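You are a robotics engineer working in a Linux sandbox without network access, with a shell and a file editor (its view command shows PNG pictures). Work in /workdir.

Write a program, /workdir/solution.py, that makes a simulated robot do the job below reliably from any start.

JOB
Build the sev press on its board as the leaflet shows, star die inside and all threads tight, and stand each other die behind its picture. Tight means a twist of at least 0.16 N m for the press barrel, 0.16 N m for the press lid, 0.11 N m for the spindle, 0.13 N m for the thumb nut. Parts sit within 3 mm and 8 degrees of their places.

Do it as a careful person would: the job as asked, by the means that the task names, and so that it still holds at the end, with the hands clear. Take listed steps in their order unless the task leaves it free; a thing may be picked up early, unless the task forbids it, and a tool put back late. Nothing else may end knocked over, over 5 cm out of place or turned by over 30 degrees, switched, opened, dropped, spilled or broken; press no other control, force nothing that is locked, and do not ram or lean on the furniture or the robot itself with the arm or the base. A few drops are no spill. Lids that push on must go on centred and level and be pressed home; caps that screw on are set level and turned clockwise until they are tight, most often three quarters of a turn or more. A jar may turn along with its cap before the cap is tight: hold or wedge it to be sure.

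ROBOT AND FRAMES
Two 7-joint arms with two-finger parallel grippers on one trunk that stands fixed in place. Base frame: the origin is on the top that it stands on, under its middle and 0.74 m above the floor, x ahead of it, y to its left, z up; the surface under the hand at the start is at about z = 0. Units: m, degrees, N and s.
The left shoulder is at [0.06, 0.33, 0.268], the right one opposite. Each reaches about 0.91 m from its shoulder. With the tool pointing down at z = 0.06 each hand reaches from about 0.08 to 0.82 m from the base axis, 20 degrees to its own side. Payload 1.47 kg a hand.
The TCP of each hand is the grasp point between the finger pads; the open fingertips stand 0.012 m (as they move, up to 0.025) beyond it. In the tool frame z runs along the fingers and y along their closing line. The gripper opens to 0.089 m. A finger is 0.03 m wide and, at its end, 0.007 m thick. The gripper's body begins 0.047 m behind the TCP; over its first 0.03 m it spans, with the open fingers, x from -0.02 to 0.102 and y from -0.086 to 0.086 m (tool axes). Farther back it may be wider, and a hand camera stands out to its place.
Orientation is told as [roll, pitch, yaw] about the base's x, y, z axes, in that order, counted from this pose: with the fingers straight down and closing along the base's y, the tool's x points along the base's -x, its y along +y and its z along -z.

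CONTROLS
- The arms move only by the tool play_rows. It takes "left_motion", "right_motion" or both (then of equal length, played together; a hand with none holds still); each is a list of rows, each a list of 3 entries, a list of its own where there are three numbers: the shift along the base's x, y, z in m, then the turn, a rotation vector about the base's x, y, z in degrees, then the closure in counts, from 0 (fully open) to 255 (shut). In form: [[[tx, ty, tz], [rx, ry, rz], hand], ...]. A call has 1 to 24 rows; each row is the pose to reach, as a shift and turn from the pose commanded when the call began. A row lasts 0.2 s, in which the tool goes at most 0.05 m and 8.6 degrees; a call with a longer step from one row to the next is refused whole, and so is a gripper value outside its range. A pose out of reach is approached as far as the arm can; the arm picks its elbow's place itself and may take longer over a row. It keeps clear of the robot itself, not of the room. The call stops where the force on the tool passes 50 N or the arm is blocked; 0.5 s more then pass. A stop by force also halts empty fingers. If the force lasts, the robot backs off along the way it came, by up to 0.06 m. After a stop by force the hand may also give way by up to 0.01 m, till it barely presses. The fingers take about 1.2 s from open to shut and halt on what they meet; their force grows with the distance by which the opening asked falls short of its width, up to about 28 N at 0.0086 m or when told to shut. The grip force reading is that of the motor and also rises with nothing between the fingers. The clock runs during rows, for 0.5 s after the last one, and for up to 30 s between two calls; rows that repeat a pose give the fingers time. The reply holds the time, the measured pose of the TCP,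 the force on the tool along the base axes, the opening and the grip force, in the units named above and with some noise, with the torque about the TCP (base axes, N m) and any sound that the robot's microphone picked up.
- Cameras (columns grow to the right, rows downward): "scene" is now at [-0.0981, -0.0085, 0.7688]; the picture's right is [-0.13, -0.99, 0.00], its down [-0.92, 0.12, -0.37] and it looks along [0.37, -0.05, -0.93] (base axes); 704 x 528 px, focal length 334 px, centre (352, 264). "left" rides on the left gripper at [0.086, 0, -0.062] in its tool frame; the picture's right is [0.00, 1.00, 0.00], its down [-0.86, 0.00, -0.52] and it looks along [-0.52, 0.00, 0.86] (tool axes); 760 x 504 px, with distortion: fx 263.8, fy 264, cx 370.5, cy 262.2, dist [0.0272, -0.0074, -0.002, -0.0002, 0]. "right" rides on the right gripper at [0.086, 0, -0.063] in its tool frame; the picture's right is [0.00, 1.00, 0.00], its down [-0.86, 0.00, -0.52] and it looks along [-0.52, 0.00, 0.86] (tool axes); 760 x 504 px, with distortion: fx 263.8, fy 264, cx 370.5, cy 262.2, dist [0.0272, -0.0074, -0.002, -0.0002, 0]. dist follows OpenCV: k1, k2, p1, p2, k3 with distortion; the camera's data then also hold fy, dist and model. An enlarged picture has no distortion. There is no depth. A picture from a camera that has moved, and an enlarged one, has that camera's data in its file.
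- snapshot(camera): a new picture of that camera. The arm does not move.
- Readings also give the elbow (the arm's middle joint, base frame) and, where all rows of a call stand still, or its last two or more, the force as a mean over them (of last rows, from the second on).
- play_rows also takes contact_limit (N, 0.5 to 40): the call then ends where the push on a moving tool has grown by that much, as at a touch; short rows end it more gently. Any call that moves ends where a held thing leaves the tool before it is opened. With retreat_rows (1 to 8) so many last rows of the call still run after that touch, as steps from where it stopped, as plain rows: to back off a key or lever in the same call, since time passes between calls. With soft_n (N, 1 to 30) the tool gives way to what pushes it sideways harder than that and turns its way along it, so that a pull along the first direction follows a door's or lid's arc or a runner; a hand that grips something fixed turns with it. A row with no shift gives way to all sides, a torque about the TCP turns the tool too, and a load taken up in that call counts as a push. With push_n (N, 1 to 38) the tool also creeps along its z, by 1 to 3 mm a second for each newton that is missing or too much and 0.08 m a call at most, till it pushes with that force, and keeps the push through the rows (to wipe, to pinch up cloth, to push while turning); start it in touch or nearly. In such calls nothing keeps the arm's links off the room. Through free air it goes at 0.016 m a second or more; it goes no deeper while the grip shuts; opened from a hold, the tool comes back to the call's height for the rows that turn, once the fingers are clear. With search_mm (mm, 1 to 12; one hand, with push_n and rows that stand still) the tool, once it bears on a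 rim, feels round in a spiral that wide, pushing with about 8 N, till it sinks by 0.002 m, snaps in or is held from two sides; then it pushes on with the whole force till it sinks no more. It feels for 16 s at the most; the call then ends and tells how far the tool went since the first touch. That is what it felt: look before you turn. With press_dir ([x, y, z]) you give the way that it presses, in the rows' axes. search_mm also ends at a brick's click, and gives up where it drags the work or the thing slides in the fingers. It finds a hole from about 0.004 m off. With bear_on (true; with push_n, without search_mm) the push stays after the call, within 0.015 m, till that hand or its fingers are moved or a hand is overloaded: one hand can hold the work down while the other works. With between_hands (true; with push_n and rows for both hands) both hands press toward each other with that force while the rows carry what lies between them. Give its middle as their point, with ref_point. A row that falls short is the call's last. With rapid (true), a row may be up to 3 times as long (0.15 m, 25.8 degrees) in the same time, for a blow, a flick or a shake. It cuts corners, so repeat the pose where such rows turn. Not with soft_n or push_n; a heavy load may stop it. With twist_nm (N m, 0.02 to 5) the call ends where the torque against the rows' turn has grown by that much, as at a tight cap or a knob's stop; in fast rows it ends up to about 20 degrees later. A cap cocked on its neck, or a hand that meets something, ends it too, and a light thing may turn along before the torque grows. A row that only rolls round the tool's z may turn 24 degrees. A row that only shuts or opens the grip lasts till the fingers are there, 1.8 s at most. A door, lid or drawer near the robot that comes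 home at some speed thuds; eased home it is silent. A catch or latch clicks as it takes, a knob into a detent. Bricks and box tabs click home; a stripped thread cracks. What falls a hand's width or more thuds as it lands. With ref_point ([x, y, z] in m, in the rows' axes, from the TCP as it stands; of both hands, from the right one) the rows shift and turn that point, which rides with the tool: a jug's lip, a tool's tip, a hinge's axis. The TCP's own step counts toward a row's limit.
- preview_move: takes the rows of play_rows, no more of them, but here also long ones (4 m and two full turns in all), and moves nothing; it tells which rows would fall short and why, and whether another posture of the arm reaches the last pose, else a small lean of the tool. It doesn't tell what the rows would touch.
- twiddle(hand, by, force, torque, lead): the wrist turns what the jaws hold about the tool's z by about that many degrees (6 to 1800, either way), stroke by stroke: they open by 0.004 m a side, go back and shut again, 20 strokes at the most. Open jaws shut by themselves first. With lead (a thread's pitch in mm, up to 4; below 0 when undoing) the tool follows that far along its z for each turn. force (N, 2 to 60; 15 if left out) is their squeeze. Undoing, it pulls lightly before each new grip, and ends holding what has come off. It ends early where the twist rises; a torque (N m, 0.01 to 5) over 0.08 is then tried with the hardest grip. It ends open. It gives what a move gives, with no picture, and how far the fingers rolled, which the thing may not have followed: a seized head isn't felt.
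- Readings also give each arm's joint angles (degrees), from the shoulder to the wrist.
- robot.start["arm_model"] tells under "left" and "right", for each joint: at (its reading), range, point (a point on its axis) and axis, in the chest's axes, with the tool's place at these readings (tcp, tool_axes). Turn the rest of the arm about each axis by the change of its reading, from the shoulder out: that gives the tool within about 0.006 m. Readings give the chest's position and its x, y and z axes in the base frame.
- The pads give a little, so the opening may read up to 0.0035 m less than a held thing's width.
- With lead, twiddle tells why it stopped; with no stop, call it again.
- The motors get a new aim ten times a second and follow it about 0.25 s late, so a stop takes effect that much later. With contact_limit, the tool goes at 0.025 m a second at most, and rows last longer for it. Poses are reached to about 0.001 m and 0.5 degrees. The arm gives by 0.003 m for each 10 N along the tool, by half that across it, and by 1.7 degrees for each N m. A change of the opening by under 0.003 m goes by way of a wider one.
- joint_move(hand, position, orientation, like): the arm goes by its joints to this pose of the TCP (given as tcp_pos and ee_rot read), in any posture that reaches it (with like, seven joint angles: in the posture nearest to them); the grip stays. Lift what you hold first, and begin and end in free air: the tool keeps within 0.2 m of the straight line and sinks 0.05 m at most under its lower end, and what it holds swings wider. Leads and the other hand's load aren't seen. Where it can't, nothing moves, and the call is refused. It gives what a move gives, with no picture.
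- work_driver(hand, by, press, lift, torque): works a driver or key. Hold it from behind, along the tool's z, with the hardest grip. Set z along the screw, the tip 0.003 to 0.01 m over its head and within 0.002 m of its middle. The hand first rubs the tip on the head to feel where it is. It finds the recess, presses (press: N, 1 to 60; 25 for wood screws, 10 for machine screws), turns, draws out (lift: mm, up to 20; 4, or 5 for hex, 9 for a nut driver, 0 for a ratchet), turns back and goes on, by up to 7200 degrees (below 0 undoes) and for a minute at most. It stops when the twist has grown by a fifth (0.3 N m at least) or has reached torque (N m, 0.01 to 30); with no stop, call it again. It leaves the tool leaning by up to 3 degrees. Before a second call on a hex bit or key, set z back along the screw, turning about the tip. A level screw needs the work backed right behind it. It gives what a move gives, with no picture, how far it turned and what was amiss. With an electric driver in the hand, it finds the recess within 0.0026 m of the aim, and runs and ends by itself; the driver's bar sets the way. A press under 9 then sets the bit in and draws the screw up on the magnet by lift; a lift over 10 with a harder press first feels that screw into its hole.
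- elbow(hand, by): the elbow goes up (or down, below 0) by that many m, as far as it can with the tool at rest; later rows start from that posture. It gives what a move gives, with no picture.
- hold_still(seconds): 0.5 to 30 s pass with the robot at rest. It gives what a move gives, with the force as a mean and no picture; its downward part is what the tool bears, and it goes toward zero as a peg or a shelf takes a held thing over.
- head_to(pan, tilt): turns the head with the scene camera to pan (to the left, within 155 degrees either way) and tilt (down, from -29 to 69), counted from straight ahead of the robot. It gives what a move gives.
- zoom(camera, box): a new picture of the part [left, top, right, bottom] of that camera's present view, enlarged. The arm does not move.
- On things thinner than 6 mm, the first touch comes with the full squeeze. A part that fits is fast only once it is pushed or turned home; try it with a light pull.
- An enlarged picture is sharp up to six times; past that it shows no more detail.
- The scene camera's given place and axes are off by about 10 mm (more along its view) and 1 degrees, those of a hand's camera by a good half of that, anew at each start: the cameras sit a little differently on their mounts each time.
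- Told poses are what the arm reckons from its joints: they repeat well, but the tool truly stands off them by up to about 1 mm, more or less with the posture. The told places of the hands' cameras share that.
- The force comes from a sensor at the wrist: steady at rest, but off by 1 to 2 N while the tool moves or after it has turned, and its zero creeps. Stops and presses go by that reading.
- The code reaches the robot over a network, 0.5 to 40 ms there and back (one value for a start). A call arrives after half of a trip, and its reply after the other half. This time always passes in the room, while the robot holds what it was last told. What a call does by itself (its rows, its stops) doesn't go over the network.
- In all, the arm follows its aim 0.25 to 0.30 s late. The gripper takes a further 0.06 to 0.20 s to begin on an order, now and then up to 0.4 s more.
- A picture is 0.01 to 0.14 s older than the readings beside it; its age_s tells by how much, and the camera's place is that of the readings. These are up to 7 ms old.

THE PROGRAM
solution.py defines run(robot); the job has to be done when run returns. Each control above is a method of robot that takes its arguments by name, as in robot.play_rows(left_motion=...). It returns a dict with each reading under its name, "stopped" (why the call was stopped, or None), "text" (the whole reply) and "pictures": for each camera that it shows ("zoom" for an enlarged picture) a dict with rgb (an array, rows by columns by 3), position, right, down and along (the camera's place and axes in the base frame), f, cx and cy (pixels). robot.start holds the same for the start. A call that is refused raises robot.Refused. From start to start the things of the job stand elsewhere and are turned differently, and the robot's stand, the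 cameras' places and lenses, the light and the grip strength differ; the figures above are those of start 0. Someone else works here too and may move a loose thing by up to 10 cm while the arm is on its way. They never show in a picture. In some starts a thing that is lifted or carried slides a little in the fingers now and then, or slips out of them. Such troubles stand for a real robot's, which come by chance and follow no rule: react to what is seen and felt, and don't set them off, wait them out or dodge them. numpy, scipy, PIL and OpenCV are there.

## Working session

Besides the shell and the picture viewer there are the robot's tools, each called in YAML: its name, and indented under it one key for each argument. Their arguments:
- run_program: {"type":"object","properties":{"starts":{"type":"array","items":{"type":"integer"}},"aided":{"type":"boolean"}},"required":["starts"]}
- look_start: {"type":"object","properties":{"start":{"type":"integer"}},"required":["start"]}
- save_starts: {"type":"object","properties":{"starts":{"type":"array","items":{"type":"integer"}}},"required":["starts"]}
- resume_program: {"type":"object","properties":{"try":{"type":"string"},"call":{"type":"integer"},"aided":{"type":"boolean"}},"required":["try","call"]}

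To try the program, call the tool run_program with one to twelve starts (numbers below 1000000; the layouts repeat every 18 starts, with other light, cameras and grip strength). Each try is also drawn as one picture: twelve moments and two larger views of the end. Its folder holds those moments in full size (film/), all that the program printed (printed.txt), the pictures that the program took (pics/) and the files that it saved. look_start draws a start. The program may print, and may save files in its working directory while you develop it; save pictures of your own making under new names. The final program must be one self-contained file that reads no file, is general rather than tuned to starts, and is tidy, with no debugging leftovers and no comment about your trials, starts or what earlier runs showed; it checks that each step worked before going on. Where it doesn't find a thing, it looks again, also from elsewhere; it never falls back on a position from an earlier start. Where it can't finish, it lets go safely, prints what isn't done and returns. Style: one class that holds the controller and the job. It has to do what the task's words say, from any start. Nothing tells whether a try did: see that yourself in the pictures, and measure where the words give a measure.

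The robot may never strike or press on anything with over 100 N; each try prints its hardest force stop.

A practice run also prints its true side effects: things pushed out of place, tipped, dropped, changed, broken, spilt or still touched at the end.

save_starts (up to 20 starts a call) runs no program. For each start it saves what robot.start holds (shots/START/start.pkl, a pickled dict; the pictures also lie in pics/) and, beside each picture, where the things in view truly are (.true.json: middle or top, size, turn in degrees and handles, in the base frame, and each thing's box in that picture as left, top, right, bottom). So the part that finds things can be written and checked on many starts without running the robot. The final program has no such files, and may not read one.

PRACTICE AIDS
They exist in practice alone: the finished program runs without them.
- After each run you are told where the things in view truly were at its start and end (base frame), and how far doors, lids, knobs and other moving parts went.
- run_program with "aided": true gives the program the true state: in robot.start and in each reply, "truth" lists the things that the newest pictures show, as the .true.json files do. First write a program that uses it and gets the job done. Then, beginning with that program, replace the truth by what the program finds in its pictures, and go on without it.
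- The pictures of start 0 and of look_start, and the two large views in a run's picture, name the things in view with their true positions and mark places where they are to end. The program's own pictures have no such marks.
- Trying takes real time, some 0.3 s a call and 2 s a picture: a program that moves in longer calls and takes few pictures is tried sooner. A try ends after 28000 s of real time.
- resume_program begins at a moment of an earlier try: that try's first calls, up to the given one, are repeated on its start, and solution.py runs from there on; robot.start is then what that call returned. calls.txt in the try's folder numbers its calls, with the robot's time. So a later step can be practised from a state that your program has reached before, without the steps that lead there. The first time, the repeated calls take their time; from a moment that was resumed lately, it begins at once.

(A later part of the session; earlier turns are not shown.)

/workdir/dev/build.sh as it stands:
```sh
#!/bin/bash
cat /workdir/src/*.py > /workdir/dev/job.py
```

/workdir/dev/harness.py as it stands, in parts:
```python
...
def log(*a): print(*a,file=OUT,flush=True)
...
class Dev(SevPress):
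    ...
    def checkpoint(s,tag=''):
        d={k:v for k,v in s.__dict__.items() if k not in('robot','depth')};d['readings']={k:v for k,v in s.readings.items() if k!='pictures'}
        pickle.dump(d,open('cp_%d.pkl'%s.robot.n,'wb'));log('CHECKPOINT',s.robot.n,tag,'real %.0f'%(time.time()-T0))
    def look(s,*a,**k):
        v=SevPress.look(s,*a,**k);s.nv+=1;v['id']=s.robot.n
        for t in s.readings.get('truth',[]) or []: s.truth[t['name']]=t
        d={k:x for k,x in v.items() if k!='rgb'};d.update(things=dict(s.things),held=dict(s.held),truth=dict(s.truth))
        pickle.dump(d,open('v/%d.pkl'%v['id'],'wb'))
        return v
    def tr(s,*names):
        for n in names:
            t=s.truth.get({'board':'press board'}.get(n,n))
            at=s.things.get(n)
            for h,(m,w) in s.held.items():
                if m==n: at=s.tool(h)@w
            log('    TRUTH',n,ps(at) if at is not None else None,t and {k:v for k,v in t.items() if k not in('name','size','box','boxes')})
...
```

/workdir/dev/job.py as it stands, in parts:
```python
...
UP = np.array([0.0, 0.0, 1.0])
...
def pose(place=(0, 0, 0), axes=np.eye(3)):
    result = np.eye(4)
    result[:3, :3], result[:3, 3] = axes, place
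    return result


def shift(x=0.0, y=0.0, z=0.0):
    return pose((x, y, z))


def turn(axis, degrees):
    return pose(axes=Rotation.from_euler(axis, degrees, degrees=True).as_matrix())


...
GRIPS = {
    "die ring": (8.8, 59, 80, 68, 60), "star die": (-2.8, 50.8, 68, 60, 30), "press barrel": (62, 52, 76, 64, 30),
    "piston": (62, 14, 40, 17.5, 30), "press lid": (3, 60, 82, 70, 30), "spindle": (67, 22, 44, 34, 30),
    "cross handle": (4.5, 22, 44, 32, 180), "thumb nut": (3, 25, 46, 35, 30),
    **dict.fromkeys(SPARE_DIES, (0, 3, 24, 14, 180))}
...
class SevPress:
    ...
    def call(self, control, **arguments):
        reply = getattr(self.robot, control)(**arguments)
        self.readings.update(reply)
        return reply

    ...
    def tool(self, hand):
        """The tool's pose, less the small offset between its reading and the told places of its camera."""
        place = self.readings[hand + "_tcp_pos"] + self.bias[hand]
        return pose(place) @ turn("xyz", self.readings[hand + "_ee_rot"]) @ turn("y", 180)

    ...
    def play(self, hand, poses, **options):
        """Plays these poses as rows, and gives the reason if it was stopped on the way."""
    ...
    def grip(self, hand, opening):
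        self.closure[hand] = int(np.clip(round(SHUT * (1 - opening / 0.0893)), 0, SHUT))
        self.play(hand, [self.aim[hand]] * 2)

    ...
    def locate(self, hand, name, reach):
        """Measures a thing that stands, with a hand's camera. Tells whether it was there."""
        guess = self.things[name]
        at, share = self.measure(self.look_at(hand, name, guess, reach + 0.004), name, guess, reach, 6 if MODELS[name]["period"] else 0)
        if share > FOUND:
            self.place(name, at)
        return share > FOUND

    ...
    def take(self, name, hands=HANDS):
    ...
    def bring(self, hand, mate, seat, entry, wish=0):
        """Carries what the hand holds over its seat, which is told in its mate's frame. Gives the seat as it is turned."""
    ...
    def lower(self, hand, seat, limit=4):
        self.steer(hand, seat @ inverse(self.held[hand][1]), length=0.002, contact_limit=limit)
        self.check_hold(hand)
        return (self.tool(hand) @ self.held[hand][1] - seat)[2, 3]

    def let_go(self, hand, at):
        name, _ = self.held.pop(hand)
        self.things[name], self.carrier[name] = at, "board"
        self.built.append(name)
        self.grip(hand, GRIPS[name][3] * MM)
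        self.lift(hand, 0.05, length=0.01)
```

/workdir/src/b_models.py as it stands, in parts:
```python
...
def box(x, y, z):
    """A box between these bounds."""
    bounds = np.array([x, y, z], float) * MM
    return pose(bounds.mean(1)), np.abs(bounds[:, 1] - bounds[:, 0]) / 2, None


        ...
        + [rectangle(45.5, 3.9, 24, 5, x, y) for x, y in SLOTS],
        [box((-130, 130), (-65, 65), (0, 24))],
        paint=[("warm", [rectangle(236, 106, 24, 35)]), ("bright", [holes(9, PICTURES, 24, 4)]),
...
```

```bash
cd /workdir; cat > dev/sh.sh <<'E'
#!/bin/bash
# short log
sed 's/ q\[[^]]*\]//; s/.foot_top_z.://; s/.centre.://; s/.tilt.:/t/; s/.yaw.:/y/; s/play_ //; s/ -> \[/ /; s/measure \(v[0-9]* [a-z ]*\) ([^)]*)/\1/; s/stopped in row/STOP/; s/, /,/g; s/-0\.0\b/0/g; s/\b0\.0\b/0/g' "$@" | grep -v ' travel\|> check_hold\|> steer\|> place\|< steer' | cut -c1-${W:-170}
E
chmod +x dev/sh.sh; sed -n '/CHECKPOINT.*prepared/,$p' runs/013_start15/out.txt | dev/sh.sh | grep -v "#[0-9]* t[0-9.]* [lr][0-9]*  p"
```

```text
CHECKPOINT 127 prepared real 169
{'left': array([ 0.0004, 0.0004,-0.    ]),'right': array([ 0.0006, 0.0004,-0.    ])} [array([ 0.0862,-0.0001,-0.063 ]),array([ 0.0862,-0.0001,-0.0631])]
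> take fine die [right]
  #130 t203.5 joint l  p[339.8,460.4,350.4] r[0.2,-0.1,-155.1] F[-4.9,1.5,1.7] Tz-0.01 w88.8/0.2
 = v135 die holder (291.4 -104.2 -0.1 y-75.2 t-0.1,0.1) 0.9878]
 = v137 die holder (291.5 -104.5 -0.2 y-75.2 t-0.1,0.1) 0.9855]
  #139 t218.3 r9 {'contact_limit': 6} p[319.1,-97.3,54.2] r[0.3,0.1,-75.2] F[-0.03,0.04,0.03] Tz0.0 w23.8/0.1
 = v141 fine die (320.3 -98.1 29.2 y-74.4 t-74.4,-15.6) 0.8158]
  = v143 fine die (319.4 -94.3 64.2 y-74.2 t-74.2,-15.8) 0.8276]
 < check_hold [0.8596 0.8276 [ 4.   0.1 -5.1 -0.4 -2.1 -0.2]]
< take right
    TRUTH fine die (320.1 -98.2 59.1 y-74.4 t-74.4,-15.6) { [0.319,-0.098,0.059],y -75.0,t 1, [0.034,0.084]}
> bring right board (25.0 40.0 35.3 y0.0 t0.0,-90.0) 0.0145
  = v146 fine die (368.8 83.7 80.5 y-90.6 t-89.4,0.6) 0.7931]
 < check_hold [0.807 0.7931 [ 3.6  0.  -4.9 -0.4 -2.1 -0.1]]
 = v147 board (328.3 104.4 0.1 y-91.0 t0,0) 0.9588]
  = v149 fine die (368.2 84.1 63.7 y-91.1 t-88.8,1.0) 0.8689]
 < check_hold [0.807 0.8689 [ 5.7 -0.  -2.1 -0.4 -4.2 -0.1]]
 = v150 board (328.5 104.4 0 y-91.0 t0,0) 0.974]
< bring (368.0 78.7 35.3 y-91.0 t-89.0,1.0)
> lower right (368.0 78.7 34.8 y-91.0 t-89.0,1.0) 3
  #152 t231.5 r13 {'contact_limit': 3} p[367.5,79.1,60.0] r[0.2,-0.1,-91.5] F[0.2,-0.5,0.1] Tz0.01 w3.3/20.7 STOP 11 (right hand): the force on the tool changed by as muc
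  = v153 fine die (368.5 81.1 37.5 y-90.4 t-89.5,0.4) 0.8696]
 < check_hold [0.8837 0.8696 [ 2.7  0.1 -2.2 -0.3 -0.5 -0.3]]
< lower 0.0004985
left 0.0004984728957744822
> let_go right (368.0 78.7 35.3 y-91.0 t-89.0,1.0)
= v156 board (328.4 104.6 0.1 y-91.0 t0,0) 0.9756]
    TRUTH fine die (368.0 78.9 35.4 y-91.0 t-89.0,1.0) { [0.368,0.079,0.035],y -91.0,t 0, [0.01,0.06]}
    TRUTH board (328.4 104.6 0.1 y-91.0 t0,0) { [0.328,0.104,0.012],y -91.0,t 0, [0,0.024]}
CHECKPOINT 156 fine die real 198
> take coarse die [right]
 = v160 die holder (291.3 -104.4 -0.1 y-75.2 t0,0.1) 1]
 = v162 die holder (291.5 -104.3 0 y-75.2 t0,0.2) 1]
  #164 t245.6 r9 {'contact_limit': 6} p[203.4,-127.8,53.7] r[-0.2,0,-75.1] F[0.25,-0.03,0.08] Tz0.0 w24.1/0
 = v166 coarse die (203.8 -128.3 29.4 y-76.4 t-76.4,-13.6) 0.8649]
  = v168 coarse die (201.4 -117.8 57.2 y-76.0 t-76.0,-14.0) 0.8983]
 < check_hold [0.6207 0.8983 [11.1  0.   2.5  0.8  1.  -0.3]]
< take right
    TRUTH coarse die (201.6 -117.6 57.3 y-76.0 t-76.0,-14.0) { [0.204,-0.128,0.06],y -75.0,t 0, [0.034,0.085]}
> bring right board (92.0 40.0 35.3 y0.0 t0.0,-90.0) 0.0145
  = v171 coarse die (366.5 17.5 69.6 y-90.6 t-89.4,0.6) 0.8841]
 < check_hold [0.8095 0.8841 [ 5.6 -0.   6.   0.3 -0.4 -0.3]]
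 = v172 board (328.4 104.5 -0.1 y-91.0 t0,0) 1]
  = v174 coarse die (366.6 2.6 65.7 y-91.4 t-88.6,1.3) 0.9245]
 < check_hold [0.5714 0.9245 [-9.6 -0.2 -4.6 -0.2 -0.7  0.4]]
 = v175 board (328.3 104.4 -0.3 y-91.0 t0,0) 1]
< bring (366.7 11.7 35.0 y-91.0 t-89.0,1.0)
> lower right (366.7 11.7 34.5 y-91.0 t-89.0,1.0) 3
  #177 t257.8 r13 {'contact_limit': 3} p[366.7,10.7,73.7] r[0.6,0.1,-90.1] F[0.3,0.1,0.5] Tz0.0 w3.3/21.2 STOP 3 (right hand): the force on the tool changed by as much as
  = v178 coarse die (367.1 14.1 56.2 y-91.3 t-88.7,1.3) 0.8393]
 < check_hold [0.8596 0.8393 [ 2.3  0.1 -4.6  0.1 -4.3 -0.1]]
< lower 0.01685
left 0.016847962866782362
> let_go right (366.7 11.7 35.0 y-91.0 t-89.0,1.0)
= v181 board (328.2 104.7 -0.2 y-91.0 t0,0) 1]
    TRUTH coarse die (366.6 12.1 35.1 y-91.0 t-89.0,1.0) { [0.367,0.011,0.035],y -91.0,t 0, [0.01,0.061]}
    TRUTH board (328.2 104.7 -0.2 y-91.0 t0,0) { [0.328,0.104,0.012],y -91.0,t 0, [0,0.024]}
CHECKPOINT 181 coarse die real 222
> take die ring [left]
  #184 t264.9 joint r  p[339.7,-460.2,349.6] r[-0.1,0.1,154.9] F[0.2,-0.1,0] Tz0.02 w13.9/0.1
 = v188 die ring (367.6 529.3 0.2 y-13.3 t0.1,0) 0.9645]
 = v190 die ring (367.7 528.9 -0.2 y-13.3 t0.1,0) 0.9385]
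  #192 t275.0 l6 {'contact_limit': 6} p[367.0,528.5,29.4] r[0.2,0.1,-133.3] F[0.16,-0.29,0.16] Tz0.0 w79.9/0.1
 = v194 die ring (367.7 528.7 -0.2 y-13.3 t0.1,0) 0.9603]
  = v196 die ring (367.2 528.8 29.8 y-13.3 t0.2,0) 0.9603]
 < check_hold [0.9603 0.9603 [-0.1 -0.   0.   0.1 -0.1  0. ]]
< take left
    TRUTH die ring (367.1 528.8 29.8 y-13.3 t0.1,0) { [0.366,0.529,0.04],y -133.0,t 0, [0.03,0.05]}
> bring left board (-65.0 0 16.0 y0.0 t0.0,0) 0.008
  = v199 die ring (328.9 170.0 48.7 y-90.7 t0,0.1) 0.9365]
 < check_hold [0.9444 0.9365 [-0.1 -0.   0.1 -0.1 -0.   0. ]]
 = v200 board (328.1 104.1 0 y-91.2 t-0.1,0) 0.875]
  = v202 die ring (329.4 169.6 36.2 y-91.2 t0,0.1) 0.9365]
 < check_hold [0.9286 0.9365 [-0.1 -0.   0.1 -0.1 -0.  -0. ]]
 = v203 board (328.2 104.1 0 y-91.2 t-0.1,0) 0.9231]
< bring (329.5 169.1 16.1 y-91.2 t-0.1,0)
> lower left (329.5 169.1 16.1 y-91.2 t-0.1,0)
  #205 t289.1 l9 {'contact_limit': 4} p[329.6,168.7,52.9] r[0.3,0.2,148.8] F[0.2,0.2,-0.9] Tz0.0 w58.7/23.8 STOP 4 (left hand): the force on the tool changed by as much a
  = v206 die ring (329.3 168.7 22.9 y-91.2 t0.1,0) 0.9274]
 < check_hold [0.9286 0.9274 [-0.3 -0.   0.3 -0.1 -0.2 -0. ]]
< lower 0.007301
left 0.007301194609937577
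> let_go left (329.5 169.1 16.1 y-91.2 t-0.1,0)
= v209 die ring (330.3 168.7 16.0 y-91.3 t0,-0.1) 1]
    TRUTH die ring (330.3 168.7 16.0 y-91.3 t0,-0.1) { [0.329,0.169,0.026],y 149.0,t 0, [0.016,0.036]}
    TRUTH board (328.2 104.1 0 y-91.2 t-0.1,0) { [0.328,0.104,0.012],y -91.0,t 0, [0,0.024]}
CHECKPOINT 209 ring in real 251
> take star die [right]
  #212 t296.9 joint l  p[340.1,459.7,350.2] r[0.2,0.1,-155.2] F[-0.2,0.2,-0.2] Tz0.0 w67.7/0
 = v217 star die (334.5 -280.3 25.3 y-86.3 t-0.1,0) 1]
 = v219 star die (334.5 -280.2 25.3 y-86.3 t-0.1,0) 0.9906]
  #221 t311.9 r5 {'contact_limit': 6} p[333.2,-281.0,45.6] r[0.2,0,-26.2] F[0.15,-0.19,0.26] Tz0.0 w68.0/0.1
 = v223 star die (334.2 -280.7 25.3 y-86.5 t-0.1,-0.1) 0.9333]
  = v225 star die (333.9 -280.8 55.1 y-86.5 t-0.2,-0.1) 0.9333]
 < check_hold [0.9333 0.9333 [-0.  0. -0.  0. -0.  0.]]
< take right
    TRUTH star die (334.1 -281.0 55.0 y-86.5 t-0.1,-0.1) { [0.333,-0.281,0.055],y -87.0,t 0, [0.054,0.057]}
> bring right die ring (0 0 4.5 y0.0 t0.0,0) 0.016
  = v228 star die (331.0 168.1 61.8 y179.0 t0.0,-0.1) 0.9333]
 < check_hold [0.9333 0.9333 [-0.1 -0.   0.1 -0.1 -0.1  0. ]]
 = v229 board (328.0 104.5 -0.1 y-91.0 t0,0) 0.7824]
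 = v230 die ring (329.7 169.2 15.8 y-91.3 t0.0,0) 0.913]
  = v232 star die (329.6 169.3 47.9 y178.5 t0,0.4) 0.9429]
 < check_hold [0.9429 0.9429 [ 0.  -0.  -0.  -0.1 -0.1  0. ]]
 = v233 die ring (329.6 169.3 15.7 y-91.3 t0.0,0) 0.925]
< bring (329.6 169.3 20.2 y178.7 t0.0,0)
> let_go right (329.6 169.3 20.2 y178.7 t0.0,0)
= v237 star die (329.6 169.3 20.2 y178.7 t0.0,0) 0]
    TRUTH star die (329.6 169.3 20.2 y178.7 t0.0,0) { [0.329,0.169,0.021],y 176.0,t 0, [0.019,0.022]}
    TRUTH die ring (329.6 169.3 15.7 y-91.3 t0.0,0) { [0.329,0.169,0.026],y 149.0,t 0, [0.016,0.036]}
CHECKPOINT 237 star in real 277
> take press barrel [left]
  #240 t332.0 joint r  p[339.7,-460.1,349.6] r[0.1,0,154.9] F[0.2,0,0] Tz0.06 w59.7/0
 = v244 press barrel (267.1 324.0 0.2 y-14.3 t-0.1,-0.1) 0.9366]
 = v246 press barrel (266.8 323.7 0.1 y-14.2 t-0.1,-0.1) 0.9648]
  #248 t344.2 l11 {'contact_limit': 6} p[266.3,323.0,84.1] r[0.1,0.1,169.1] F[0.32,0.12,0.04] Tz-0.01 w75.6/0.1
 = v250 press barrel (266.7 323.3 0.1 y-14.1 t-0.1,-0.2) 0.8519]
  = v252 press barrel (266.8 323.6 30.0 y-14.2 t-0.6,-0.2) 0.8222]
 < check_hold [0.8 0.8222 [ 0.2 -0.   0.1  0.   0.5 -0. ]]
< take left
    TRUTH press barrel (266.6 323.4 30.1 y-14.1 t0,-0.2) { [0.266,0.323,0.078],y 92.0,t 0, [0.03,0.125]}
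> bring left die ring (0 0 6.0 y0.0 t0.0,0) 0.014 60
  = v255 press barrel (328.6 169.3 60.1 y29.1 t0.4,0.1) 0.8148]
 < check_hold [0.837 0.8148 [ 0.1 -0.   0.   0.   0.   0. ]]
 = v256 board (328.6 104.3 0.2 y-91.2 t0.0,-0.2) 0.8577]
 = v257 die ring (330.2 169.1 16.0 y-91.4 t0.1,-0.1) 0.9773]
  = v259 press barrel (331.3 169.5 48.3 y28.5 t-0.1,-0.4) 0.8148]
 < check_hold [0.8296 0.8148 [ 0.1 -0.  -0.   0.   0.   0. ]]
 = v260 die ring (330.1 169.0 16.1 y-91.4 t0.1,-0.1) 0.9762]
< bring (330.1 169.0 22.1 y28.6 t0.1,-0.1)
> lower left (330.1 169.0 22.1 y28.6 t0.1,-0.1)
  #262 t357.1 l12 {'contact_limit': 4} p[329.3,168.7,112.5] r[0.2,-0.3,-148.2] F[0.3,0,-2.2] Tz0.0 w51.2/23.3 STOP 8 (left hand): the force on the tool changed by as much
  = v263 press barrel (329.5 168.6 28.2 y28.5 t0.3,0.1) 0.8268]
 < check_hold [0.8047 0.8268 [-0.1  0.1  0.  -0.1  0.1  0. ]]
< lower 0.006267
left 0.006266886919617694
CHECKPOINT 263 barrel touch real 302
  #264 t430.5 twidd l {'by': 1400,'lead': 2,'torque': 0.22,'force': 25} p[330.3,168.7,108.0] r[0.5,0.8,88.4] F[1.59,-0.68,-0.23] Tz-0.01 w65.7/0.1 fingers rolled: 1075.0 
> let_go left (330.1 169.0 22.1 y28.6 t0.1,-0.1)
= v267 press barrel (330.4 170.2 22.3 y28.6 t-0.1,-0.1) 0.8939]
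    TRUTH press barrel (330.4 170.2 22.3 y28.6 t-0.1,-0.1) { [0.33,0.17,0.07],y 135.0,t 0, [0.022,0.117]}
    TRUTH board (328.6 104.3 0.2 y-91.2 t0.0,-0.2) { [0.328,0.105,0.012],y -92.0,t 0, [0,0.024]}
CHECKPOINT 267 barrel in real 367
> take piston [left]
 = v271 piston (455.0 213.1 0.1 y-7.7 t0,-0.1) 0.8718]
 = v273 piston (454.7 213.0 0.1 y-7.7 t0,-0.1) 0.906]
  #275 t444.6 l6 {'contact_limit': 6} p[454.4,212.8,87.6] r[-0.3,0,172.6] F[-0.26,-0.03,0.15] Tz0.0 w39.6/0.1
 = v277 piston (454.9 213.0 0 y-7.7 t0.1,-0.1) 0.8182]
  = v279 piston (454.8 213.2 30.1 y-7.7 t0.2,-0.1) 0.7589]
 < check_hold [0.7679 0.7589 [-0.   0.  -0.  -0.  -0.1 -0. ]]
< take left
    TRUTH piston (454.5 213.0 30.1 y-7.8 t0.1,-0.1) { [0.454,0.213,0.066],y -16.0,t 0, [0.03,0.103]}
> bring left press barrel (0 0 0 y0.0 t0.0,0) 0.095
  = v282 piston (330.6 170.5 142.8 y-31.2 t-0.2,-0.1) 0.875]
 < check_hold [0.8661 0.875 [-0.1 -0.   0.1  0.   0.  -0. ]]
 = v283 board (328.4 105.1 0.4 y-92.4 t0.1,-0.2) 0.9271]
 = v284 press barrel (330.8 170.2 22.6 y27.4 t-0.2,-0.1) 0.8539]
  = v286 piston (330.7 170.5 129.7 y-32.5 t-0.1,-0.1) 0.8571]
 < check_hold [0.8571 0.8571 [-0.1 -0.   0.1  0.   0.  -0. ]]
 = v287 press barrel (331.0 170.1 22.4 y27.4 t-0.2,-0.1) 0.8118]
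< bring (331.0 170.1 22.4 y-32.6 t-0.2,-0.1)
> lower left (331.0 170.1 40.4 y-32.6 t-0.2,-0.1)
  #289 t461.1 l24 {'contact_limit': 4} p[329.7,169.5,159.7] r[-0.6,0.4,147.4] F[-0.3,0.2,-1.0] Tz0.0 w13.9/24.0
  #290 t465.5 l19 {'contact_limit': 4} p[329.8,169.6,128.0] r[-0.6,0.4,147.4] F[0.47,-0.06,-0.85] Tz-0.01 w13.9/23.7
  = v291 piston (326.1 173.2 39.3 y-33.0 t2.1,-1.8) 0.9722]
 < check_hold [0.9143 0.9722 [-5.6 -0.1  1.3  0.  -3.1  0. ]]
< lower 7.033e-05
left 7.032773976822781e-05
> let_go left (331.0 170.1 22.4 y-32.6 t-0.2,-0.1)
= v294 piston (331.0 170.2 22.9 y-32.6 t-0.1,-0.1) 0.875]
    TRUTH piston (331.0 170.2 22.9 y-32.6 t-0.1,-0.1) { [0.33,0.17,0.059],y -42.0,t 0, [0.022,0.095]}
    TRUTH press barrel (331.0 170.1 22.4 y27.4 t-0.2,-0.1) { [0.33,0.17,0.07],y 135.0,t 0, [0.022,0.117]}
CHECKPOINT 294 piston in real 397
> take press lid [left]
 = v298 press lid (388.3 308.3 -0.6 y-0.7 t0,0) 0.9137]
 = v300 press lid (388.3 308.2 -0.4 y-1.5 t0,-0.1) 0.9]
  #302 t479.2 l9 {'contact_limit': 6} p[388.6,307.5,23.5] r[-0.2,0,-179.6] F[-0.07,-0.11,0.08] Tz0.0 w81.2/0
 = v304 press lid (388.4 307.7 -0.1 y-1.5 t-0.1,0.1) 0.9147]
  = v306 press lid (387.0 307.8 29.9 y-1.5 t-0.1,0.2) 0.938]
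 < check_hold [0.938 0.938 [-0.   0.   0.  -0.1  0.1  0. ]]
< take left
    TRUTH press lid (387.3 307.9 29.8 y-1.5 t0,0.2) { [0.387,0.308,0.044],y -172.0,t 0, [0.03,0.058]}
> bring left press barrel (0 0 83.0 y0.0 t0.0,0) 0.012 60
  = v309 press lid (330.8 170.0 142.7 y27.3 t-0.1,-0.2) 0.907]
 < check_hold [0.9225 0.907 [-0.1  0.   0.  -0.  -0.  -0. ]]
 = v310 board (328.5 104.9 0.3 y-92.5 t0.1,-0.3) 0.8802]
 = v311 press barrel (330.6 170.2 22.5 y27.2 t-0.2,-0.2) 0.9296]
  = v313 press lid (330.4 170.0 129.5 y27.3 t-0.2,-0.2) 0.876]
 < check_hold [0.8915 0.876 [-0.1 -0.   0.  -0.  -0.  -0. ]]
 = v314 press barrel (330.5 170.2 22.3 y27.3 t-0.2,-0.2) 0.8182]
< bring (330.3 169.9 105.3 y27.3 t-0.2,-0.2)
> lower left (330.3 169.9 105.3 y27.3 t-0.2,-0.2)
  #316 t492.9 l11 {'contact_limit': 4} p[329.9,170.0,135.0] r[-0.2,0.3,-150.8] F[-0.8,-0.8,-0.4] Tz0.01 w58.7/23.6 STOP 7 (left hand): the force on the tool changed by as
  = v317 press lid (330.1 169.7 111.3 y27.3 t0.0,-0.1) 0.9055]
 < check_hold [0.8976 0.9055 [-0.1  0.   0.  -0.  -0.3 -0. ]]
< lower 0.005951
left 0.005950558194393107
    TRUTH press lid (330.0 169.9 111.2 y27.3 t-0.3,-0.2) { [0.33,0.17,0.125],y -143.0,t 0, [0.111,0.139]}
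CHECKPOINT 317 lid touch real 422
  #318 t567.9 twidd l {'by': 1400,'lead': 2,'torque': 0.22,'force': 25} p[330.3,169.5,129.7] r[-0.3,-0.5,80.9] F[1.57,-0.61,-0.93] Tz0.0 w73.9/0.2 fingers rolled: 1058.0 
    TRUTH press lid (330.6 170.9 106.0 y-101.0 t-0.2,-0.4) { [0.33,0.17,0.119],y -142.0,t 0, [0.105,0.133]}
    TRUTH board (328.5 104.9 0.3 y-92.5 t0.1,-0.3) { [0.327,0.105,0.012],y -93.0,t 0, [0,0.024]}
CHECKPOINT 319 lid screwed real 494
real 494
```

```bash
cd /workdir; python - <<'E'
s=open('src/b_models.py').read()
s=s.replace("        [box((-130, 130), (-65, 65), (0, 24))],","""        [box((-130, 130), (-65, 65), (0, 16)), box((-130, -100), (-65, 65), (16, 24)), box((-30, 130), (-65, 65), (16, 24)),
         box((-100, -30), (30, 65), (16, 24)), box((-100, -30), (-65, -30), (16, 24))],""")
open('src/b_models.py','w').write(s)
E
bash dev/build.sh
cat > solution.py <<'E'
import sys; sys.path.insert(0,'/workdir/dev')
from harness import *
@guarded
def run(robot):
    s=Dev(robot,((13,15),319)); h='left'
    s.let_go(h,s.things['press barrel']@shift(z=0.083)); s.locate(h,'press lid',0.003)
    h=s.take('spindle',['right']); s.tr('spindle')
    seat=s.bring(h,'press lid',shift(z=0.010),0.018,60); log('left',s.lower(h,seat)); s.tr('spindle','press lid'); s.checkpoint('spindle touch')
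    for k in range(12):
        r=s.call('twiddle',hand=h,by=360,lead=4,torque=0.08,force=20); s.aim[h]=s.tool(h); s.look(h,part=(0.3,0.1,0.7,0.6)); s.tr('spindle'); s.checkpoint()
        if r['stopped']: break
E
sed -n '1,/CHECKPOINT.*prepared/p' runs/013_start15/out.txt | dev/sh.sh | grep -v "#[0-9]* t[0-9.]* " | grep -v '= v' | tail -32
```

```text
  = adjust [v61 v64 v67] .. -> True
 > calibrate right
  = adjust [v73 v76 v79] .. -> True
 = adjust [v83] .. -> True
 > survey [leaflet die holder parts holder cross handle +5]
      detect v84 die holder [0.9943 (291.3 -104.2 0 y104.8 t0,0.1)]
      detect v85 die holder [0.9898 (291.3 -104.2 0 y104.8 t-0.1,0.1)]
      detect v87 die holder [0.4819 (262.7 -112.5 0 y104.8 t0.0,-0.1)]
      detect v85 parts holder [0.8465 (374.1 -277.6 0 y-86.3 t-0.1,0.1)]
      detect v87 parts holder [0.8142 (374.1 -278.1 0 y-86.3 t0,0)]
      detect v84 cross handle [0.9924 (495.5 436.5 0 y10.8 t0.1,0)]
      detect v84 press barrel [0.7742 (266.6 323.9 0 y-10.8 t0.1,0.1)]
      detect v86 press barrel [0.5297 (266.4 324.5 0 y-8.8 t-0.2,-0.3)]
      detect v84 die ring [0.8372 (367.2 529.1 0 y-13.3 t0.1,0)]
      detect v86 die ring [0.5869 (367.6 529.2 0 y-13.5 t0.0,0)]
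      detect v84 press lid [0.9231 (388.7 308.8 0 y0.3 t0.1,0.1)]
      detect v86 press lid [0.9014 (388.1 309.1 0 y3.8 t0.1,0.1)]
      detect v84 piston [0.8856 (454.9 213.6 0 y-7.5 t-0.1,0)]
      detect v84 thumb nut [0.9485 (181.6 173.5 0 y-0.4 t0,0)]
      detect v85 thumb nut [0.6602 (181.6 173.7 0 y10.0 t0,0)]
      detect v86 thumb nut [0.9375 (181.1 174.3 0 y-16.4 t0.0,0)]
  = search [v84 v85 v86 v87] [leaflet die holder parts holder cross handle +5] -> None
  = search [v84 v85 v86 v87] [leaflet] -> None
  = search [v90] [leaflet] -> None
  = search [v96] [leaflet] -> None
  = search [v102] [leaflet] -> None
  = search [v108] [leaflet] -> None
  = search [v114] [leaflet] -> None
  = search [v120] [leaflet] -> None
      detect v127 leaflet [0.5559 (655.8 112.4 0 y-84.6 t0.1,0.1)]
  = search [v127] [leaflet] -> None
CHECKPOINT 127 prepared real 169
```

resume_program:
  try: "013_start15"
  call: 319
  aided: true

```text
start 15: the program ran to its end; ended at 723 s after 39 calls; force stops 0; side effects: none; picture: runs/014_start15/film.png
truly, at the start (base frame, m): press board middle [0.328, 0.104, 0.012], turned -91.0 degrees; die ring middle [0.367, 0.528, 0.01], turned -133.0 degrees; fine die middle [0.32, -0.097, 0.029], turned -75.0 degrees; coarse die middle [0.204, -0.128, 0.029], turned -75.0 degrees; ribbon die middle [0.378, -0.082, 0.029], turned -75.0 degrees; three hole die middle [0.262, -0.113, 0.029], turned -75.0 degrees; star die middle [0.334, -0.281, 0.026], turned -86.0 degrees; piston middle [0.454, 0.213, 0.037], turned -16.0 degrees; cross handle middle [0.495, 0.436, 0.008], turned -169.0 degrees; press barrel middle [0.266, 0.323, 0.048], turned 93.0 degrees; press lid middle [0.388, 0.308, 0.014], turned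 -172.0 degrees; spindle middle [0.414, -0.276, 0.062], turned -86.0 degrees; thumb nut middle [0.181, 0.173, 0.01], turned 11.0 degrees; die holder middle [0.291, -0.105, 0.009], turned -75.0 degrees; parts holder middle [0.374, -0.278, 0.02], turned -86.0 degrees; sev press leaflet middle [0.653, 0.112, 0.133], turned -85.0 degrees
truly, at the end (base frame, m): press board middle [0.327, 0.105, 0.012], turned -93.0 degrees; die ring middle [0.33, 0.17, 0.026], turned 147.0 degrees; fine die middle [0.367, 0.078, 0.036], turned -93.0 degrees; coarse die middle [0.363, 0.011, 0.035], turned -93.0 degrees; ribbon die middle [0.378, -0.082, 0.03], turned -75.0 degrees; three hole die middle [0.262, -0.113, 0.029], turned -75.0 degrees; piston middle [0.33, 0.17, 0.059], turned -43.0 degrees; cross handle middle [0.495, 0.436, 0.008], turned -169.0 degrees; press barrel middle [0.33, 0.17, 0.07], turned 133.0 degrees; press lid middle [0.33, 0.17, 0.119], turned -145.0 degrees; spindle middle [0.33, 0.17, 0.147], turned -2.0 degrees; thumb nut middle [0.181, 0.173, 0.01], turned 11.0 degrees; die holder middle [0.291, -0.105, 0.009], turned -75.0 degrees; sev press leaflet middle [0.653, 0.112, 0.133], turned -85.0 degrees
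```

```bash
cd /workdir; cat runs/014_start15/out.txt | W=240 dev/sh.sh | grep -v "#[0-9]* t[0-9.]* [lr][0-9]*  p\|CHECKP"
```

```text
> let_go left (330.3 169.9 105.3 y27.3 t-0.2,-0.2)
= v322 press lid (330.9 170.9 104.9 y27.0 t-0.2,0.1) 0.8777]
> take spindle [right]
  #325 t575.0 joint l  p[340.5,460.0,349.9] r[-0.1,0.2,-154.8] F[0,0.2,-0.6] Tz0.0 w70.0/0.1
 = v329 spindle (414.6 -275.3 12.2 y-86.3 t-0.1,0) 0.8]
 = v331 spindle (414.6 -275.2 12.1 y-86.4 t0,0) 0.8556]
  #333 t586.0 r10 {'contact_limit': 6} p[414.0,-275.5,104.8] r[-0.1,0.1,-176.1] F[-0.07,0.02,-0.26] Tz0.0 w43.6/0
 = v335 spindle (415.0 -275.4 12.1 y-86.4 t-0.1,0) 0.7556]
  = v337 spindle (411.9 -275.5 55.6 y-86.4 t0.9,0.2) 0.6778]
 < check_hold [0.7556 0.6778 [-2.7  0.   1.1 -0.1 -0.6 -0. ]]
< take right
    TRUTH spindle (414.2 -275.3 56.6 y-86.5 t0.3,0) { [0.413,-0.276,0.107],y -86.0,t 0, [0.057,0.157]}
> bring right press lid (0 0 10.0 y0.0 t0.0,0) 0.018 60
  = v340 spindle (332.2 170.4 156.7 y27.1 t-0.1,0.2) 0.8]
 < check_hold [0.7778 0.8 [-1.2 -0.   0.8  0.1 -0.   0. ]]
 = v341 board (327.7 105.9 0.5 y-92.7 t0.1,-0.1) 0.9405]
 = v342 press lid (331.1 170.3 104.4 y27.5 t0,0) 0.9242]
  = v344 spindle (331.9 169.9 144.3 y27.7 t0,-0.3) 0.8333]
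 < check_hold [0.8111 0.8333 [-0.9  0.   0.6  0.   0.   0. ]]
 = v345 press lid (330.9 170.3 104.2 y27.9 t0.1,-0.2) 0.9098]
< bring (330.9 170.3 114.2 y27.9 t0.1,-0.2)
> lower right (330.9 170.3 114.2 y27.9 t0.1,-0.2)
  #347 t602.5 r14 {'contact_limit': 4} p[330.5,169.1,207.1] r[0,0.2,-61.8] F[0.04,0.88,-0.59] Tz0.0 w22.1/23.3
  = v348 spindle (331.6 169.3 113.8 y28.0 t0.1,-0.3) 0.8]
 < check_hold [0.7111 0.8 [-1.3 -0.1  0.9  0.   0.1  0. ]]
< lower 0.0005521
left 0.0005521162233552979
    TRUTH spindle (331.1 170.4 114.8 y27.9 t0,-0.2) { [0.331,0.169,0.165],y 28.0,t 1, [0.114,0.215]}
    TRUTH press lid (330.9 170.3 104.2 y27.9 t0.1,-0.2) { [0.33,0.17,0.119],y -142.0,t 0, [0.105,0.133]}
  #349 t621.4 twidd r {'by': 360,'lead': 4,'torque': 0.08,'force': 20} p[330.2,168.9,201.5] r[0.2,-0.4,118.3] F[0.05,-0.09,-0.49] Tz0.04 w32.7/0 fingers rolled: 360.0 strokes: 3
    TRUTH spindle (330.5 169.3 109.2 y-152.0 t0.5,-0.2) { [0.331,0.169,0.159],y 28.0,t 0, [0.109,0.209]}
  #351 t648.4 twidd r {'by': 360,'lead': 4,'torque': 0.08,'force': 20} p[331.2,170.7,197.4] r[0,-0.4,118.4] F[-0.06,-0.19,-0.33] Tz0.02 w32.7/0.1 fingers rolled: 360.0 strokes: 3
    TRUTH spindle (331.6 171.2 105.2 y-151.9 t0.3,-0.3) { [0.33,0.17,0.155],y 28.0,t 0, [0.105,0.205]}
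  #353 t675.4 twidd r {'by': 360,'lead': 4,'torque': 0.08,'force': 20} p[330.0,170.5,194.0] r[-0.6,-0.1,118.2] F[-0.14,-0.29,-0.23] Tz0.03 w32.7/0 fingers rolled: 360.0 strokes: 3
    TRUTH spindle (331.4 171.0 101.7 y-152.1 t-0.4,-0.3) { [0.33,0.17,0.151],y 28.0,t 0, [0.101,0.201]}
  #355 t702.1 twidd r {'by': 360,'lead': 4,'torque': 0.08,'force': 20} p[330.5,170.1,190.3] r[-0.6,0.3,117.8] F[-0.02,-0.22,-0.93] Tz0.03 w33.7/0.1 fingers rolled: 360.0 strokes: 3
    TRUTH spindle (332.2 170.0 97.9 y-152.5 t-0.5,0) { [0.33,0.17,0.147],y 28.0,t 0, [0.097,0.197]}
  #357 t723.1 twidd r {'by': 360,'lead': 4,'torque': 0.08,'force': 20} p[329.4,170.5,189.6] r[0.6,0.2,-92.3] F[-0.09,0.12,-0.3] Tz0.02 w34.0/0.1 fingers rolled: 10.0 strokes: 2 stopped: the twist at the wrist rose to the torque asked for
    TRUTH spindle (331.1 171.6 97.3 y-2.6 t-0.7,-0.1) { [0.33,0.17,0.147],y -2.0,t 0, [0.097,0.197]}
real 486
```

```bash
cd /workdir; cat > solution.py <<'E'
import sys; sys.path.insert(0,'/workdir/dev')
from harness import *
@guarded
def run(robot):
    s=Dev(robot,(14,358)); h='right'
    r=s.call('twiddle',hand=h,by=120,lead=4,torque=0.15,force=28); s.aim[h]=s.tool(h); s.look(h); s.tr('spindle'); 
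    s.grip(h,0)
    for k in range(5): s.play(h,[s.aim[h]@turn('z',3)]*3)
    s.let_go(h,pose(s.things['press lid'][:3,3]-0.008*UP)); s.locate(h,'spindle',0.003); s.tr('spindle','board'); s.checkpoint('spindle in')
    s.things['spindle']=pose(s.things['spindle'][:3,3])@turn('z',s.truth['spindle']['yaw'])
    h=s.take('cross handle',['left']); s.tr('cross handle')
    GRIPS['cross handle']=(4.5,22,44,32,90)
    seat=s.bring(h,'spindle',shift(z=0.078),0.018,0); log('left',s.lower(h,seat)); s.tr('cross handle','spindle'); s.let_go(h,seat); s.locate(h,'cross handle',0.003);s.tr('cross handle','spindle');s.checkpoint('handle on')
    h=s.take('thumb nut',['left']); s.tr('thumb nut')
    seat=s.bring(h,'spindle',shift(z=0.090),0.010,60); log('left',s.lower(h,seat)); s.tr('thumb nut','spindle'); s.checkpoint('nut touch')
    for k in range(7):
        r=s.call('twiddle',hand=h,by=360,lead=1,torque=0.08,force=20); s.aim[h]=s.tool(h); s.look(h,part=(0.3,0.1,0.7,0.6)); s.tr('thumb nut'); s.checkpoint()
        if r['stopped']: break
    r=s.call('twiddle',hand=h,by=120,lead=1,torque=0.17,force=28); s.aim[h]=s.tool(h); s.look(h); s.tr('thumb nut','spindle'); 
    s.grip(h,0)
    for k in range(5): s.play(h,[s.aim[h]@turn('z',3)]*3)
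    s.let_go(h,seat);s.locate(h,'thumb nut',0.003);s.tr('thumb nut','spindle','cross handle')
E
python dev/ov.py 14 329 331 335 337 340 342 344 345 348
```

```text
(no output)
```

resume_program:
  try: "014_start15"
  call: 358
  aided: true

```text
start 15: the program ran to its end; ended at 1007 s after 86 calls; force stops 0; side effects: none; picture: runs/015_start15/film.png
truly, at the start (base frame, m): press board middle [0.328, 0.104, 0.012], turned -91.0 degrees; die ring middle [0.367, 0.528, 0.01], turned -133.0 degrees; fine die middle [0.32, -0.097, 0.029], turned -75.0 degrees; coarse die middle [0.204, -0.128, 0.029], turned -75.0 degrees; ribbon die middle [0.378, -0.082, 0.029], turned -75.0 degrees; three hole die middle [0.262, -0.113, 0.029], turned -75.0 degrees; star die middle [0.334, -0.281, 0.026], turned -86.0 degrees; piston middle [0.454, 0.213, 0.037], turned -16.0 degrees; cross handle middle [0.495, 0.436, 0.008], turned -169.0 degrees; press barrel middle [0.266, 0.323, 0.048], turned 93.0 degrees; press lid middle [0.388, 0.308, 0.014], turned -172.0 degrees; spindle middle [0.414, -0.276, 0.062], turned -86.0 degrees; thumb nut middle [0.181, 0.173, 0.01], turned 11.0 degrees; die holder middle [0.291, -0.105, 0.009], turned -75.0 degrees; parts holder middle [0.374, -0.278, 0.02], turned -86.0 degrees; sev press leaflet middle [0.653, 0.112, 0.133], turned -85.0 degrees
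truly, at the end (base frame, m): press board middle [0.327, 0.105, 0.012], turned -93.0 degrees; die ring middle [0.33, 0.17, 0.026], turned 145.0 degrees; fine die middle [0.366, 0.078, 0.036], turned -93.0 degrees; coarse die middle [0.363, 0.011, 0.035], turned -93.0 degrees; ribbon die middle [0.378, -0.082, 0.03], turned -75.0 degrees; three hole die middle [0.262, -0.113, 0.029], turned -75.0 degrees; cross handle middle [0.33, 0.17, 0.182], turned 174.0 degrees; press barrel middle [0.33, 0.17, 0.07], turned 131.0 degrees; press lid middle [0.33, 0.17, 0.119], turned -147.0 degrees; spindle middle [0.33, 0.17, 0.146], turned -15.0 degrees; thumb nut middle [0.33, 0.17, 0.196], turned -48.0 degrees; sev press leaflet middle [0.653, 0.112, 0.133], turned -85.0 degrees; die holder middle [0.291, -0.105, 0.009], turned -75.0 degrees; parts holder middle [0.374, -0.278, 0.02], turned -86.0 degrees
```

```bash
cd /workdir; cat runs/015_start15/out.txt | W=260 dev/sh.sh | grep -v "#[0-9]* t[0-9.]* [lr]\([0124-9]\|[0-9][0-9]\)  p\|CHECKP"
```

```text
  #359 t735.4 twidd r {'by': 120,'lead': 4,'torque': 0.15,'force': 28} p[329.1,170.8,189.3] r[0.6,0,-103.1] F[0.05,0.02,-0.31] Tz0.03 w32.7/0.1 fingers rolled: 1.0 strokes: 2 stopped: the twist at the wrist rose to the torque asked for
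    TRUTH spindle (330.9 171.4 97.0 y-13.4 t-0.7,0.2) { [0.33,0.17,0.147],y -5.0,t 0, [0.097,0.197]}
  #362 t738.0 r3  p[329.3,170.3,189.2] r[0.7,-0.1,-105.7] F[0.78,-0.8,-0.07] Tz0.17 w21.5/23.4
  #363 t739.1 r3  p[329.5,170.1,189.0] r[0.6,-0.2,-108.5] F[0.54,-0.36,-0.27] Tz0.22 w21.5/23.5
  #364 t740.3 r3  p[329.5,170.0,188.9] r[0.8,-0.1,-111.7] F[0.23,-0.11,-0.16] Tz0.19 w21.5/23.9
  #365 t741.5 r3  p[329.1,170.2,188.9] r[0.8,-0.3,-114.6] F[1.29,-0.47,-0.27] Tz0.2 w21.5/23.9
  #366 t743.4 r3  p[329.0,170.0,188.9] r[0.7,0,-117.5] F[0.89,-0.47,-0.26] Tz0.24 w21.5/23.4
> let_go right (330.9 170.3 96.2 y0.0 t0.0,0)
= v369 spindle (330.6 170.3 96.2 y0 t0.0,0) 0.8111]
    TRUTH spindle (330.6 170.3 96.2 y0 t0.0,0) { [0.33,0.17,0.146],y -15.0,t 0, [0.096,0.196]}
    TRUTH board (327.7 105.9 0.5 y-92.7 t0.1,-0.1) { [0.327,0.105,0.012],y -93.0,t 0, [0,0.024]}
> take cross handle [left]
  #372 t751.5 joint r  p[339.3,-460.5,349.9] r[0,-0.2,155.1] F[0.3,0.3,-0.2] Tz0.04 w33.7/0.1
 = v376 cross handle (496.3 436.1 0.6 y11.1 t0.1,0) 0.8739]
 = v378 cross handle (496.0 435.8 0.5 y10.3 t0.2,0) 0.8716]
  #380 t761.8 l6 {'contact_limit': 6} p[495.8,434.6,30.5] r[0.1,-0.1,-169.5] F[0.22,-0.07,0.17] Tz0.0 w43.9/0
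 = v382 cross handle (496.4 434.7 0.4 y10.3 t0.2,0) 0.8073]
  = v384 cross handle (495.6 434.4 30.5 y10.3 t-0.9,-0.1) 0.8257]
 < check_hold [0.7431 0.8257 [ 0.1  0.  -0.  -0.1  1.1 -0. ]]
< take left
    TRUTH cross handle (495.7 434.5 30.4 y10.3 t0.2,0.1) { [0.495,0.434,0.038],y -169.0,t 0, [0.03,0.046]}
> bring left spindle (0 0 78.0 y0.0 t0.0,0) 0.018 0
  = v387 cross handle (330.3 170.5 217.8 y-15.1 t-0.8,0.1) 0.789]
 < check_hold [0.7431 0.789 [ 0.2 -0.  -0.4  0.   1.1 -0. ]]
 = v388 board (327.8 105.2 0.1 y-93.0 t0.1,-0.2) 0.8378]
 = v389 spindle (331.0 169.5 95.9 y-15.3 t0,-0.1) 0]
  = v391 cross handle (331.3 169.5 203.7 y-15.5 t-1.1,0.2) 0.8073]
 < check_hold [0.7339 0.8073 [ 0.1 -0.  -0.3 -0.   1.  -0. ]]
 = v392 spindle (331.0 169.5 95.9 y-15.3 t0,-0.1) 0]
< bring (331.0 169.4 173.9 y-15.3 t0,-0.1)
> lower left (331.0 169.4 173.9 y-15.3 t0,-0.1)
  #394 t777.8 l14 {'contact_limit': 4} p[331.2,168.9,204.8] r[0,0.1,165.1] F[-0.49,0.46,1.26] Tz0.0 w22.1/23.6
  = v395 cross handle (331.1 168.8 174.2 y-15.3 t-0.6,0.1) 0.7692]
 < check_hold [0.7308 0.7692 [-0.4 -0.   0.4 -0.1  0.6  0.2]]
< lower 0.0007207
left 0.0007207461255819836
    TRUTH cross handle (331.4 168.9 174.6 y-15.1 t0.0,-0.1) { [0.331,0.169,0.182],y 165.0,t 0, [0.174,0.191]}
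    TRUTH spindle (331.0 169.5 95.9 y-15.3 t0,-0.1) { [0.33,0.17,0.146],y -15.0,t 0, [0.096,0.196]}
> let_go left (331.0 169.4 173.9 y-15.3 t0,-0.1)
= v398 cross handle (331.3 169.1 174.7 y-14.7 t0.1,-0.1) 0.8654]
    TRUTH cross handle (331.3 169.1 174.7 y-14.7 t0.1,-0.1) { [0.331,0.169,0.182],y 165.0,t 0, [0.174,0.19]}
    TRUTH spindle (331.0 169.5 95.9 y-15.3 t0,-0.1) { [0.33,0.17,0.146],y -15.0,t 0, [0.096,0.196]}
> take thumb nut [left]
 = v402 thumb nut (181.7 173.1 0.6 y-0.4 t-0.1,-0.1) 0.9474]
 = v404 thumb nut (182.2 173.1 0.4 y-0.3 t-0.1,-0.2) 0.9789]
  #406 t794.6 l7 {'contact_limit': 6} p[181.8,173.2,28.3] r[0,0,-120.3] F[-0.18,-0.23,0.29] Tz0.0 w45.5/0.1
 = v408 thumb nut (182.3 173.0 0.5 y-0.3 t-0.2,-0.3) 0.913]
  = v410 thumb nut (182.2 173.4 30.7 y-0.3 t-0.3,-0.3) 0.9239]
 < check_hold [0.9239 0.9239 [ 0.   0.  -0.  -0.1  0.1  0. ]]
< take left
    TRUTH thumb nut (182.1 173.1 30.7 y-0.3 t-0.2,-0.3) { [0.181,0.173,0.04],y 11.0,t 0, [0.03,0.05]}
> bring left spindle (0 0 90.0 y0.0 t0.0,0) 0.01 60
  = v413 thumb nut (330.8 170.3 220.9 y-45.4 t-0.1,0) 0.8913]
 < check_hold [0.9022 0.8913 [ 0.1  0.  -0.1 -0.1  0.1  0. ]]
 = v414 board (327.8 105.3 0.3 y-93.0 t0.1,-0.2) 0.8032]
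 = v415 spindle (330.4 170.1 95.8 y-15.2 t0.1,-0.1) 0.7381]
  = v417 thumb nut (330.5 169.8 208.1 y-45.4 t-0.1,0.1) 0.8913]
 < check_hold [0.913 0.8913 [ 0.   0.  -0.1 -0.1  0.   0. ]]
 = v418 spindle (329.6 170.1 95.8 y-15.2 t0.1,-0.1) 0.7857]
< bring (329.8 169.9 185.8 y-45.2 t0.1,-0.1)
> lower left (329.8 169.9 185.8 y-45.2 t0.1,-0.1)
  #420 t808.2 l10 {'contact_limit': 4} p[331.4,169.5,220.9] r[-0.1,-0.4,-164.9] F[0.3,1.0,0.6] Tz0.0 w24.8/23.8 STOP 6 (left hand): the force on the tool changed by as much as was asked; the commanded pose now lies on the row's line,as far along as the tool go
  = v421 thumb nut (331.2 169.7 192.7 y-45.0 t-0.5,-0.3) 0.9222]
 < check_hold [0.913 0.9222 [ 0.1 -0.  -0.1  0.   0.6 -0. ]]
< lower 0.006965
left 0.006964952639039651
    TRUTH thumb nut (331.1 169.7 192.8 y-44.9 t0.1,0) { [0.33,0.169,0.202],y -33.0,t 0, [0.192,0.212]}
    TRUTH spindle (329.6 170.1 95.8 y-15.2 t0.1,-0.1) { [0.33,0.169,0.146],y -15.0,t 0, [0.096,0.196]}
  #422 t827.7 twidd l {'by': 360,'lead': 1,'torque': 0.08,'force': 20} p[330.7,169.4,219.7] r[0.5,0.4,14.7] F[3.92,-2.04,-1.21] Tz0.01 w38.0/0.2 fingers rolled: 360.0 strokes: 3
    TRUTH thumb nut (331.2 170.7 191.7 y134.7 t0.8,-0.3) { [0.33,0.17,0.201],y -34.0,t 0, [0.191,0.211]}
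  #424 t857.2 twidd l {'by': 360,'lead': 1,'torque': 0.08,'force': 20} p[330.8,170.1,218.6] r[0.5,0.8,14.3] F[3.74,-2.15,-1.33] Tz0.0 w38.0/0.1 fingers rolled: 360.0 strokes: 4
    TRUTH thumb nut (331.1 171.2 190.5 y134.3 t1.2,-0.2) { [0.33,0.17,0.2],y -34.0,t 0, [0.19,0.21]}
  #426 t886.8 twidd l {'by': 360,'lead': 1,'torque': 0.08,'force': 20} p[331.1,169.7,217.3] r[0.6,0.5,14.1] F[3.61,-1.92,-1.44] Tz0.01 w38.0/0 fingers rolled: 360.0 strokes: 4
    TRUTH thumb nut (331.6 170.9 189.2 y134.1 t1.0,-0.4) { [0.33,0.17,0.199],y -34.0,t 0, [0.189,0.209]}
  #428 t915.7 twidd l {'by': 360,'lead': 1,'torque': 0.08,'force': 20} p[331.3,169.7,216.1] r[0.4,0.5,14.3] F[3.66,-1.7,-1.62] Tz0.0 w38.0/0 fingers rolled: 360.0 strokes: 4
    TRUTH thumb nut (331.8 170.8 188.0 y134.3 t0.9,-0.2) { [0.33,0.17,0.198],y -34.0,t 0, [0.188,0.208]}
  #430 t945.2 twidd l {'by': 360,'lead': 1,'torque': 0.08,'force': 20} p[331.1,169.7,214.8] r[0.5,0.3,14.3] F[3.65,-1.61,-1.41] Tz0.0 w38.0/0.1 fingers rolled: 360.0 strokes: 4
    TRUTH thumb nut (331.7 170.9 186.7 y134.3 t0.7,-0.4) { [0.33,0.17,0.197],y -35.0,t 0, [0.187,0.207]}
  #432 t983.7 twidd l {'by': 360,'lead': 1,'torque': 0.08,'force': 20} p[330.5,170.5,215.4] r[0.7,-0.2,73.4] F[1.42,-0.75,-0.4] Tz-0.01 w38.3/0 fingers rolled: 316.0 strokes: 5 stopped: the twist at the wrist rose to the torque asked for
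    TRUTH thumb nut (330.4 171.8 187.4 y-166.6 t0.7,-0.1) { [0.33,0.17,0.196],y -36.0,t 0, [0.186,0.206]}
  #434 t996.6 twidd l {'by': 120,'lead': 1,'torque': 0.17,'force': 28} p[330.8,170.4,215.3] r[0.4,-0.2,62.3] F[2.13,-0.7,-0.75] Tz-0.02 w36.3/0.1 fingers rolled: 2.0 strokes: 2 stopped: the twist at the wrist rose to the torque asked for
    TRUTH thumb nut (331.0 171.6 187.3 y-177.7 t0.4,-0.1) { [0.33,0.17,0.196],y -44.0,t 0, [0.186,0.206]}
    TRUTH spindle (329.6 170.1 95.8 y-15.2 t0.1,-0.1) { [0.33,0.17,0.146],y -12.0,t 0, [0.096,0.196]}
  #437 t999.4 l3  p[330.8,170.4,215.3] r[0.4,-0.2,59.4] F[1.92,-1.14,-0.56] Tz0.08 w24.8/24.1
  #438 t1000.5 l3  p[330.9,170.4,215.2] r[0.3,-0.2,56.3] F[2.46,-1.16,-0.93] Tz0.15 w24.8/23.8
  #439 t1001.7 l3  p[331.0,170.4,215.2] r[0.3,-0.2,53.4] F[2.19,-1.21,-1.03] Tz0.14 w24.4/23.5
  #440 t1002.8 l3  p[331.2,170.5,215.2] r[0.2,-0.2,50.4] F[2.24,-0.74,-1.01] Tz0.16 w24.8/24.3
  #441 t1004.0 l3  p[331.3,170.4,215.1] r[0.6,0.1,47.6] F[2.38,-1.42,-1.34] Tz0.12 w24.8/23.8
> let_go left (329.8 169.9 185.8 y-45.2 t0.1,-0.1)
= v444 thumb nut (330.7 170.2 186.7 y-45.4 t0.0,0) 0.9684]
    TRUTH thumb nut (330.7 170.2 186.7 y-45.4 t0.0,0) { [0.33,0.17,0.196],y -48.0,t 0, [0.186,0.206]}
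    TRUTH spindle (329.6 170.1 95.8 y-15.2 t0.1,-0.1) { [0.33,0.17,0.146],y -15.0,t 0, [0.096,0.196]}
    TRUTH cross handle (331.4 169.3 174.8 y-14.7 t0.1,-0.1) { [0.33,0.17,0.182],y 174.0,t 0, [0.174,0.19]}
real 420
```

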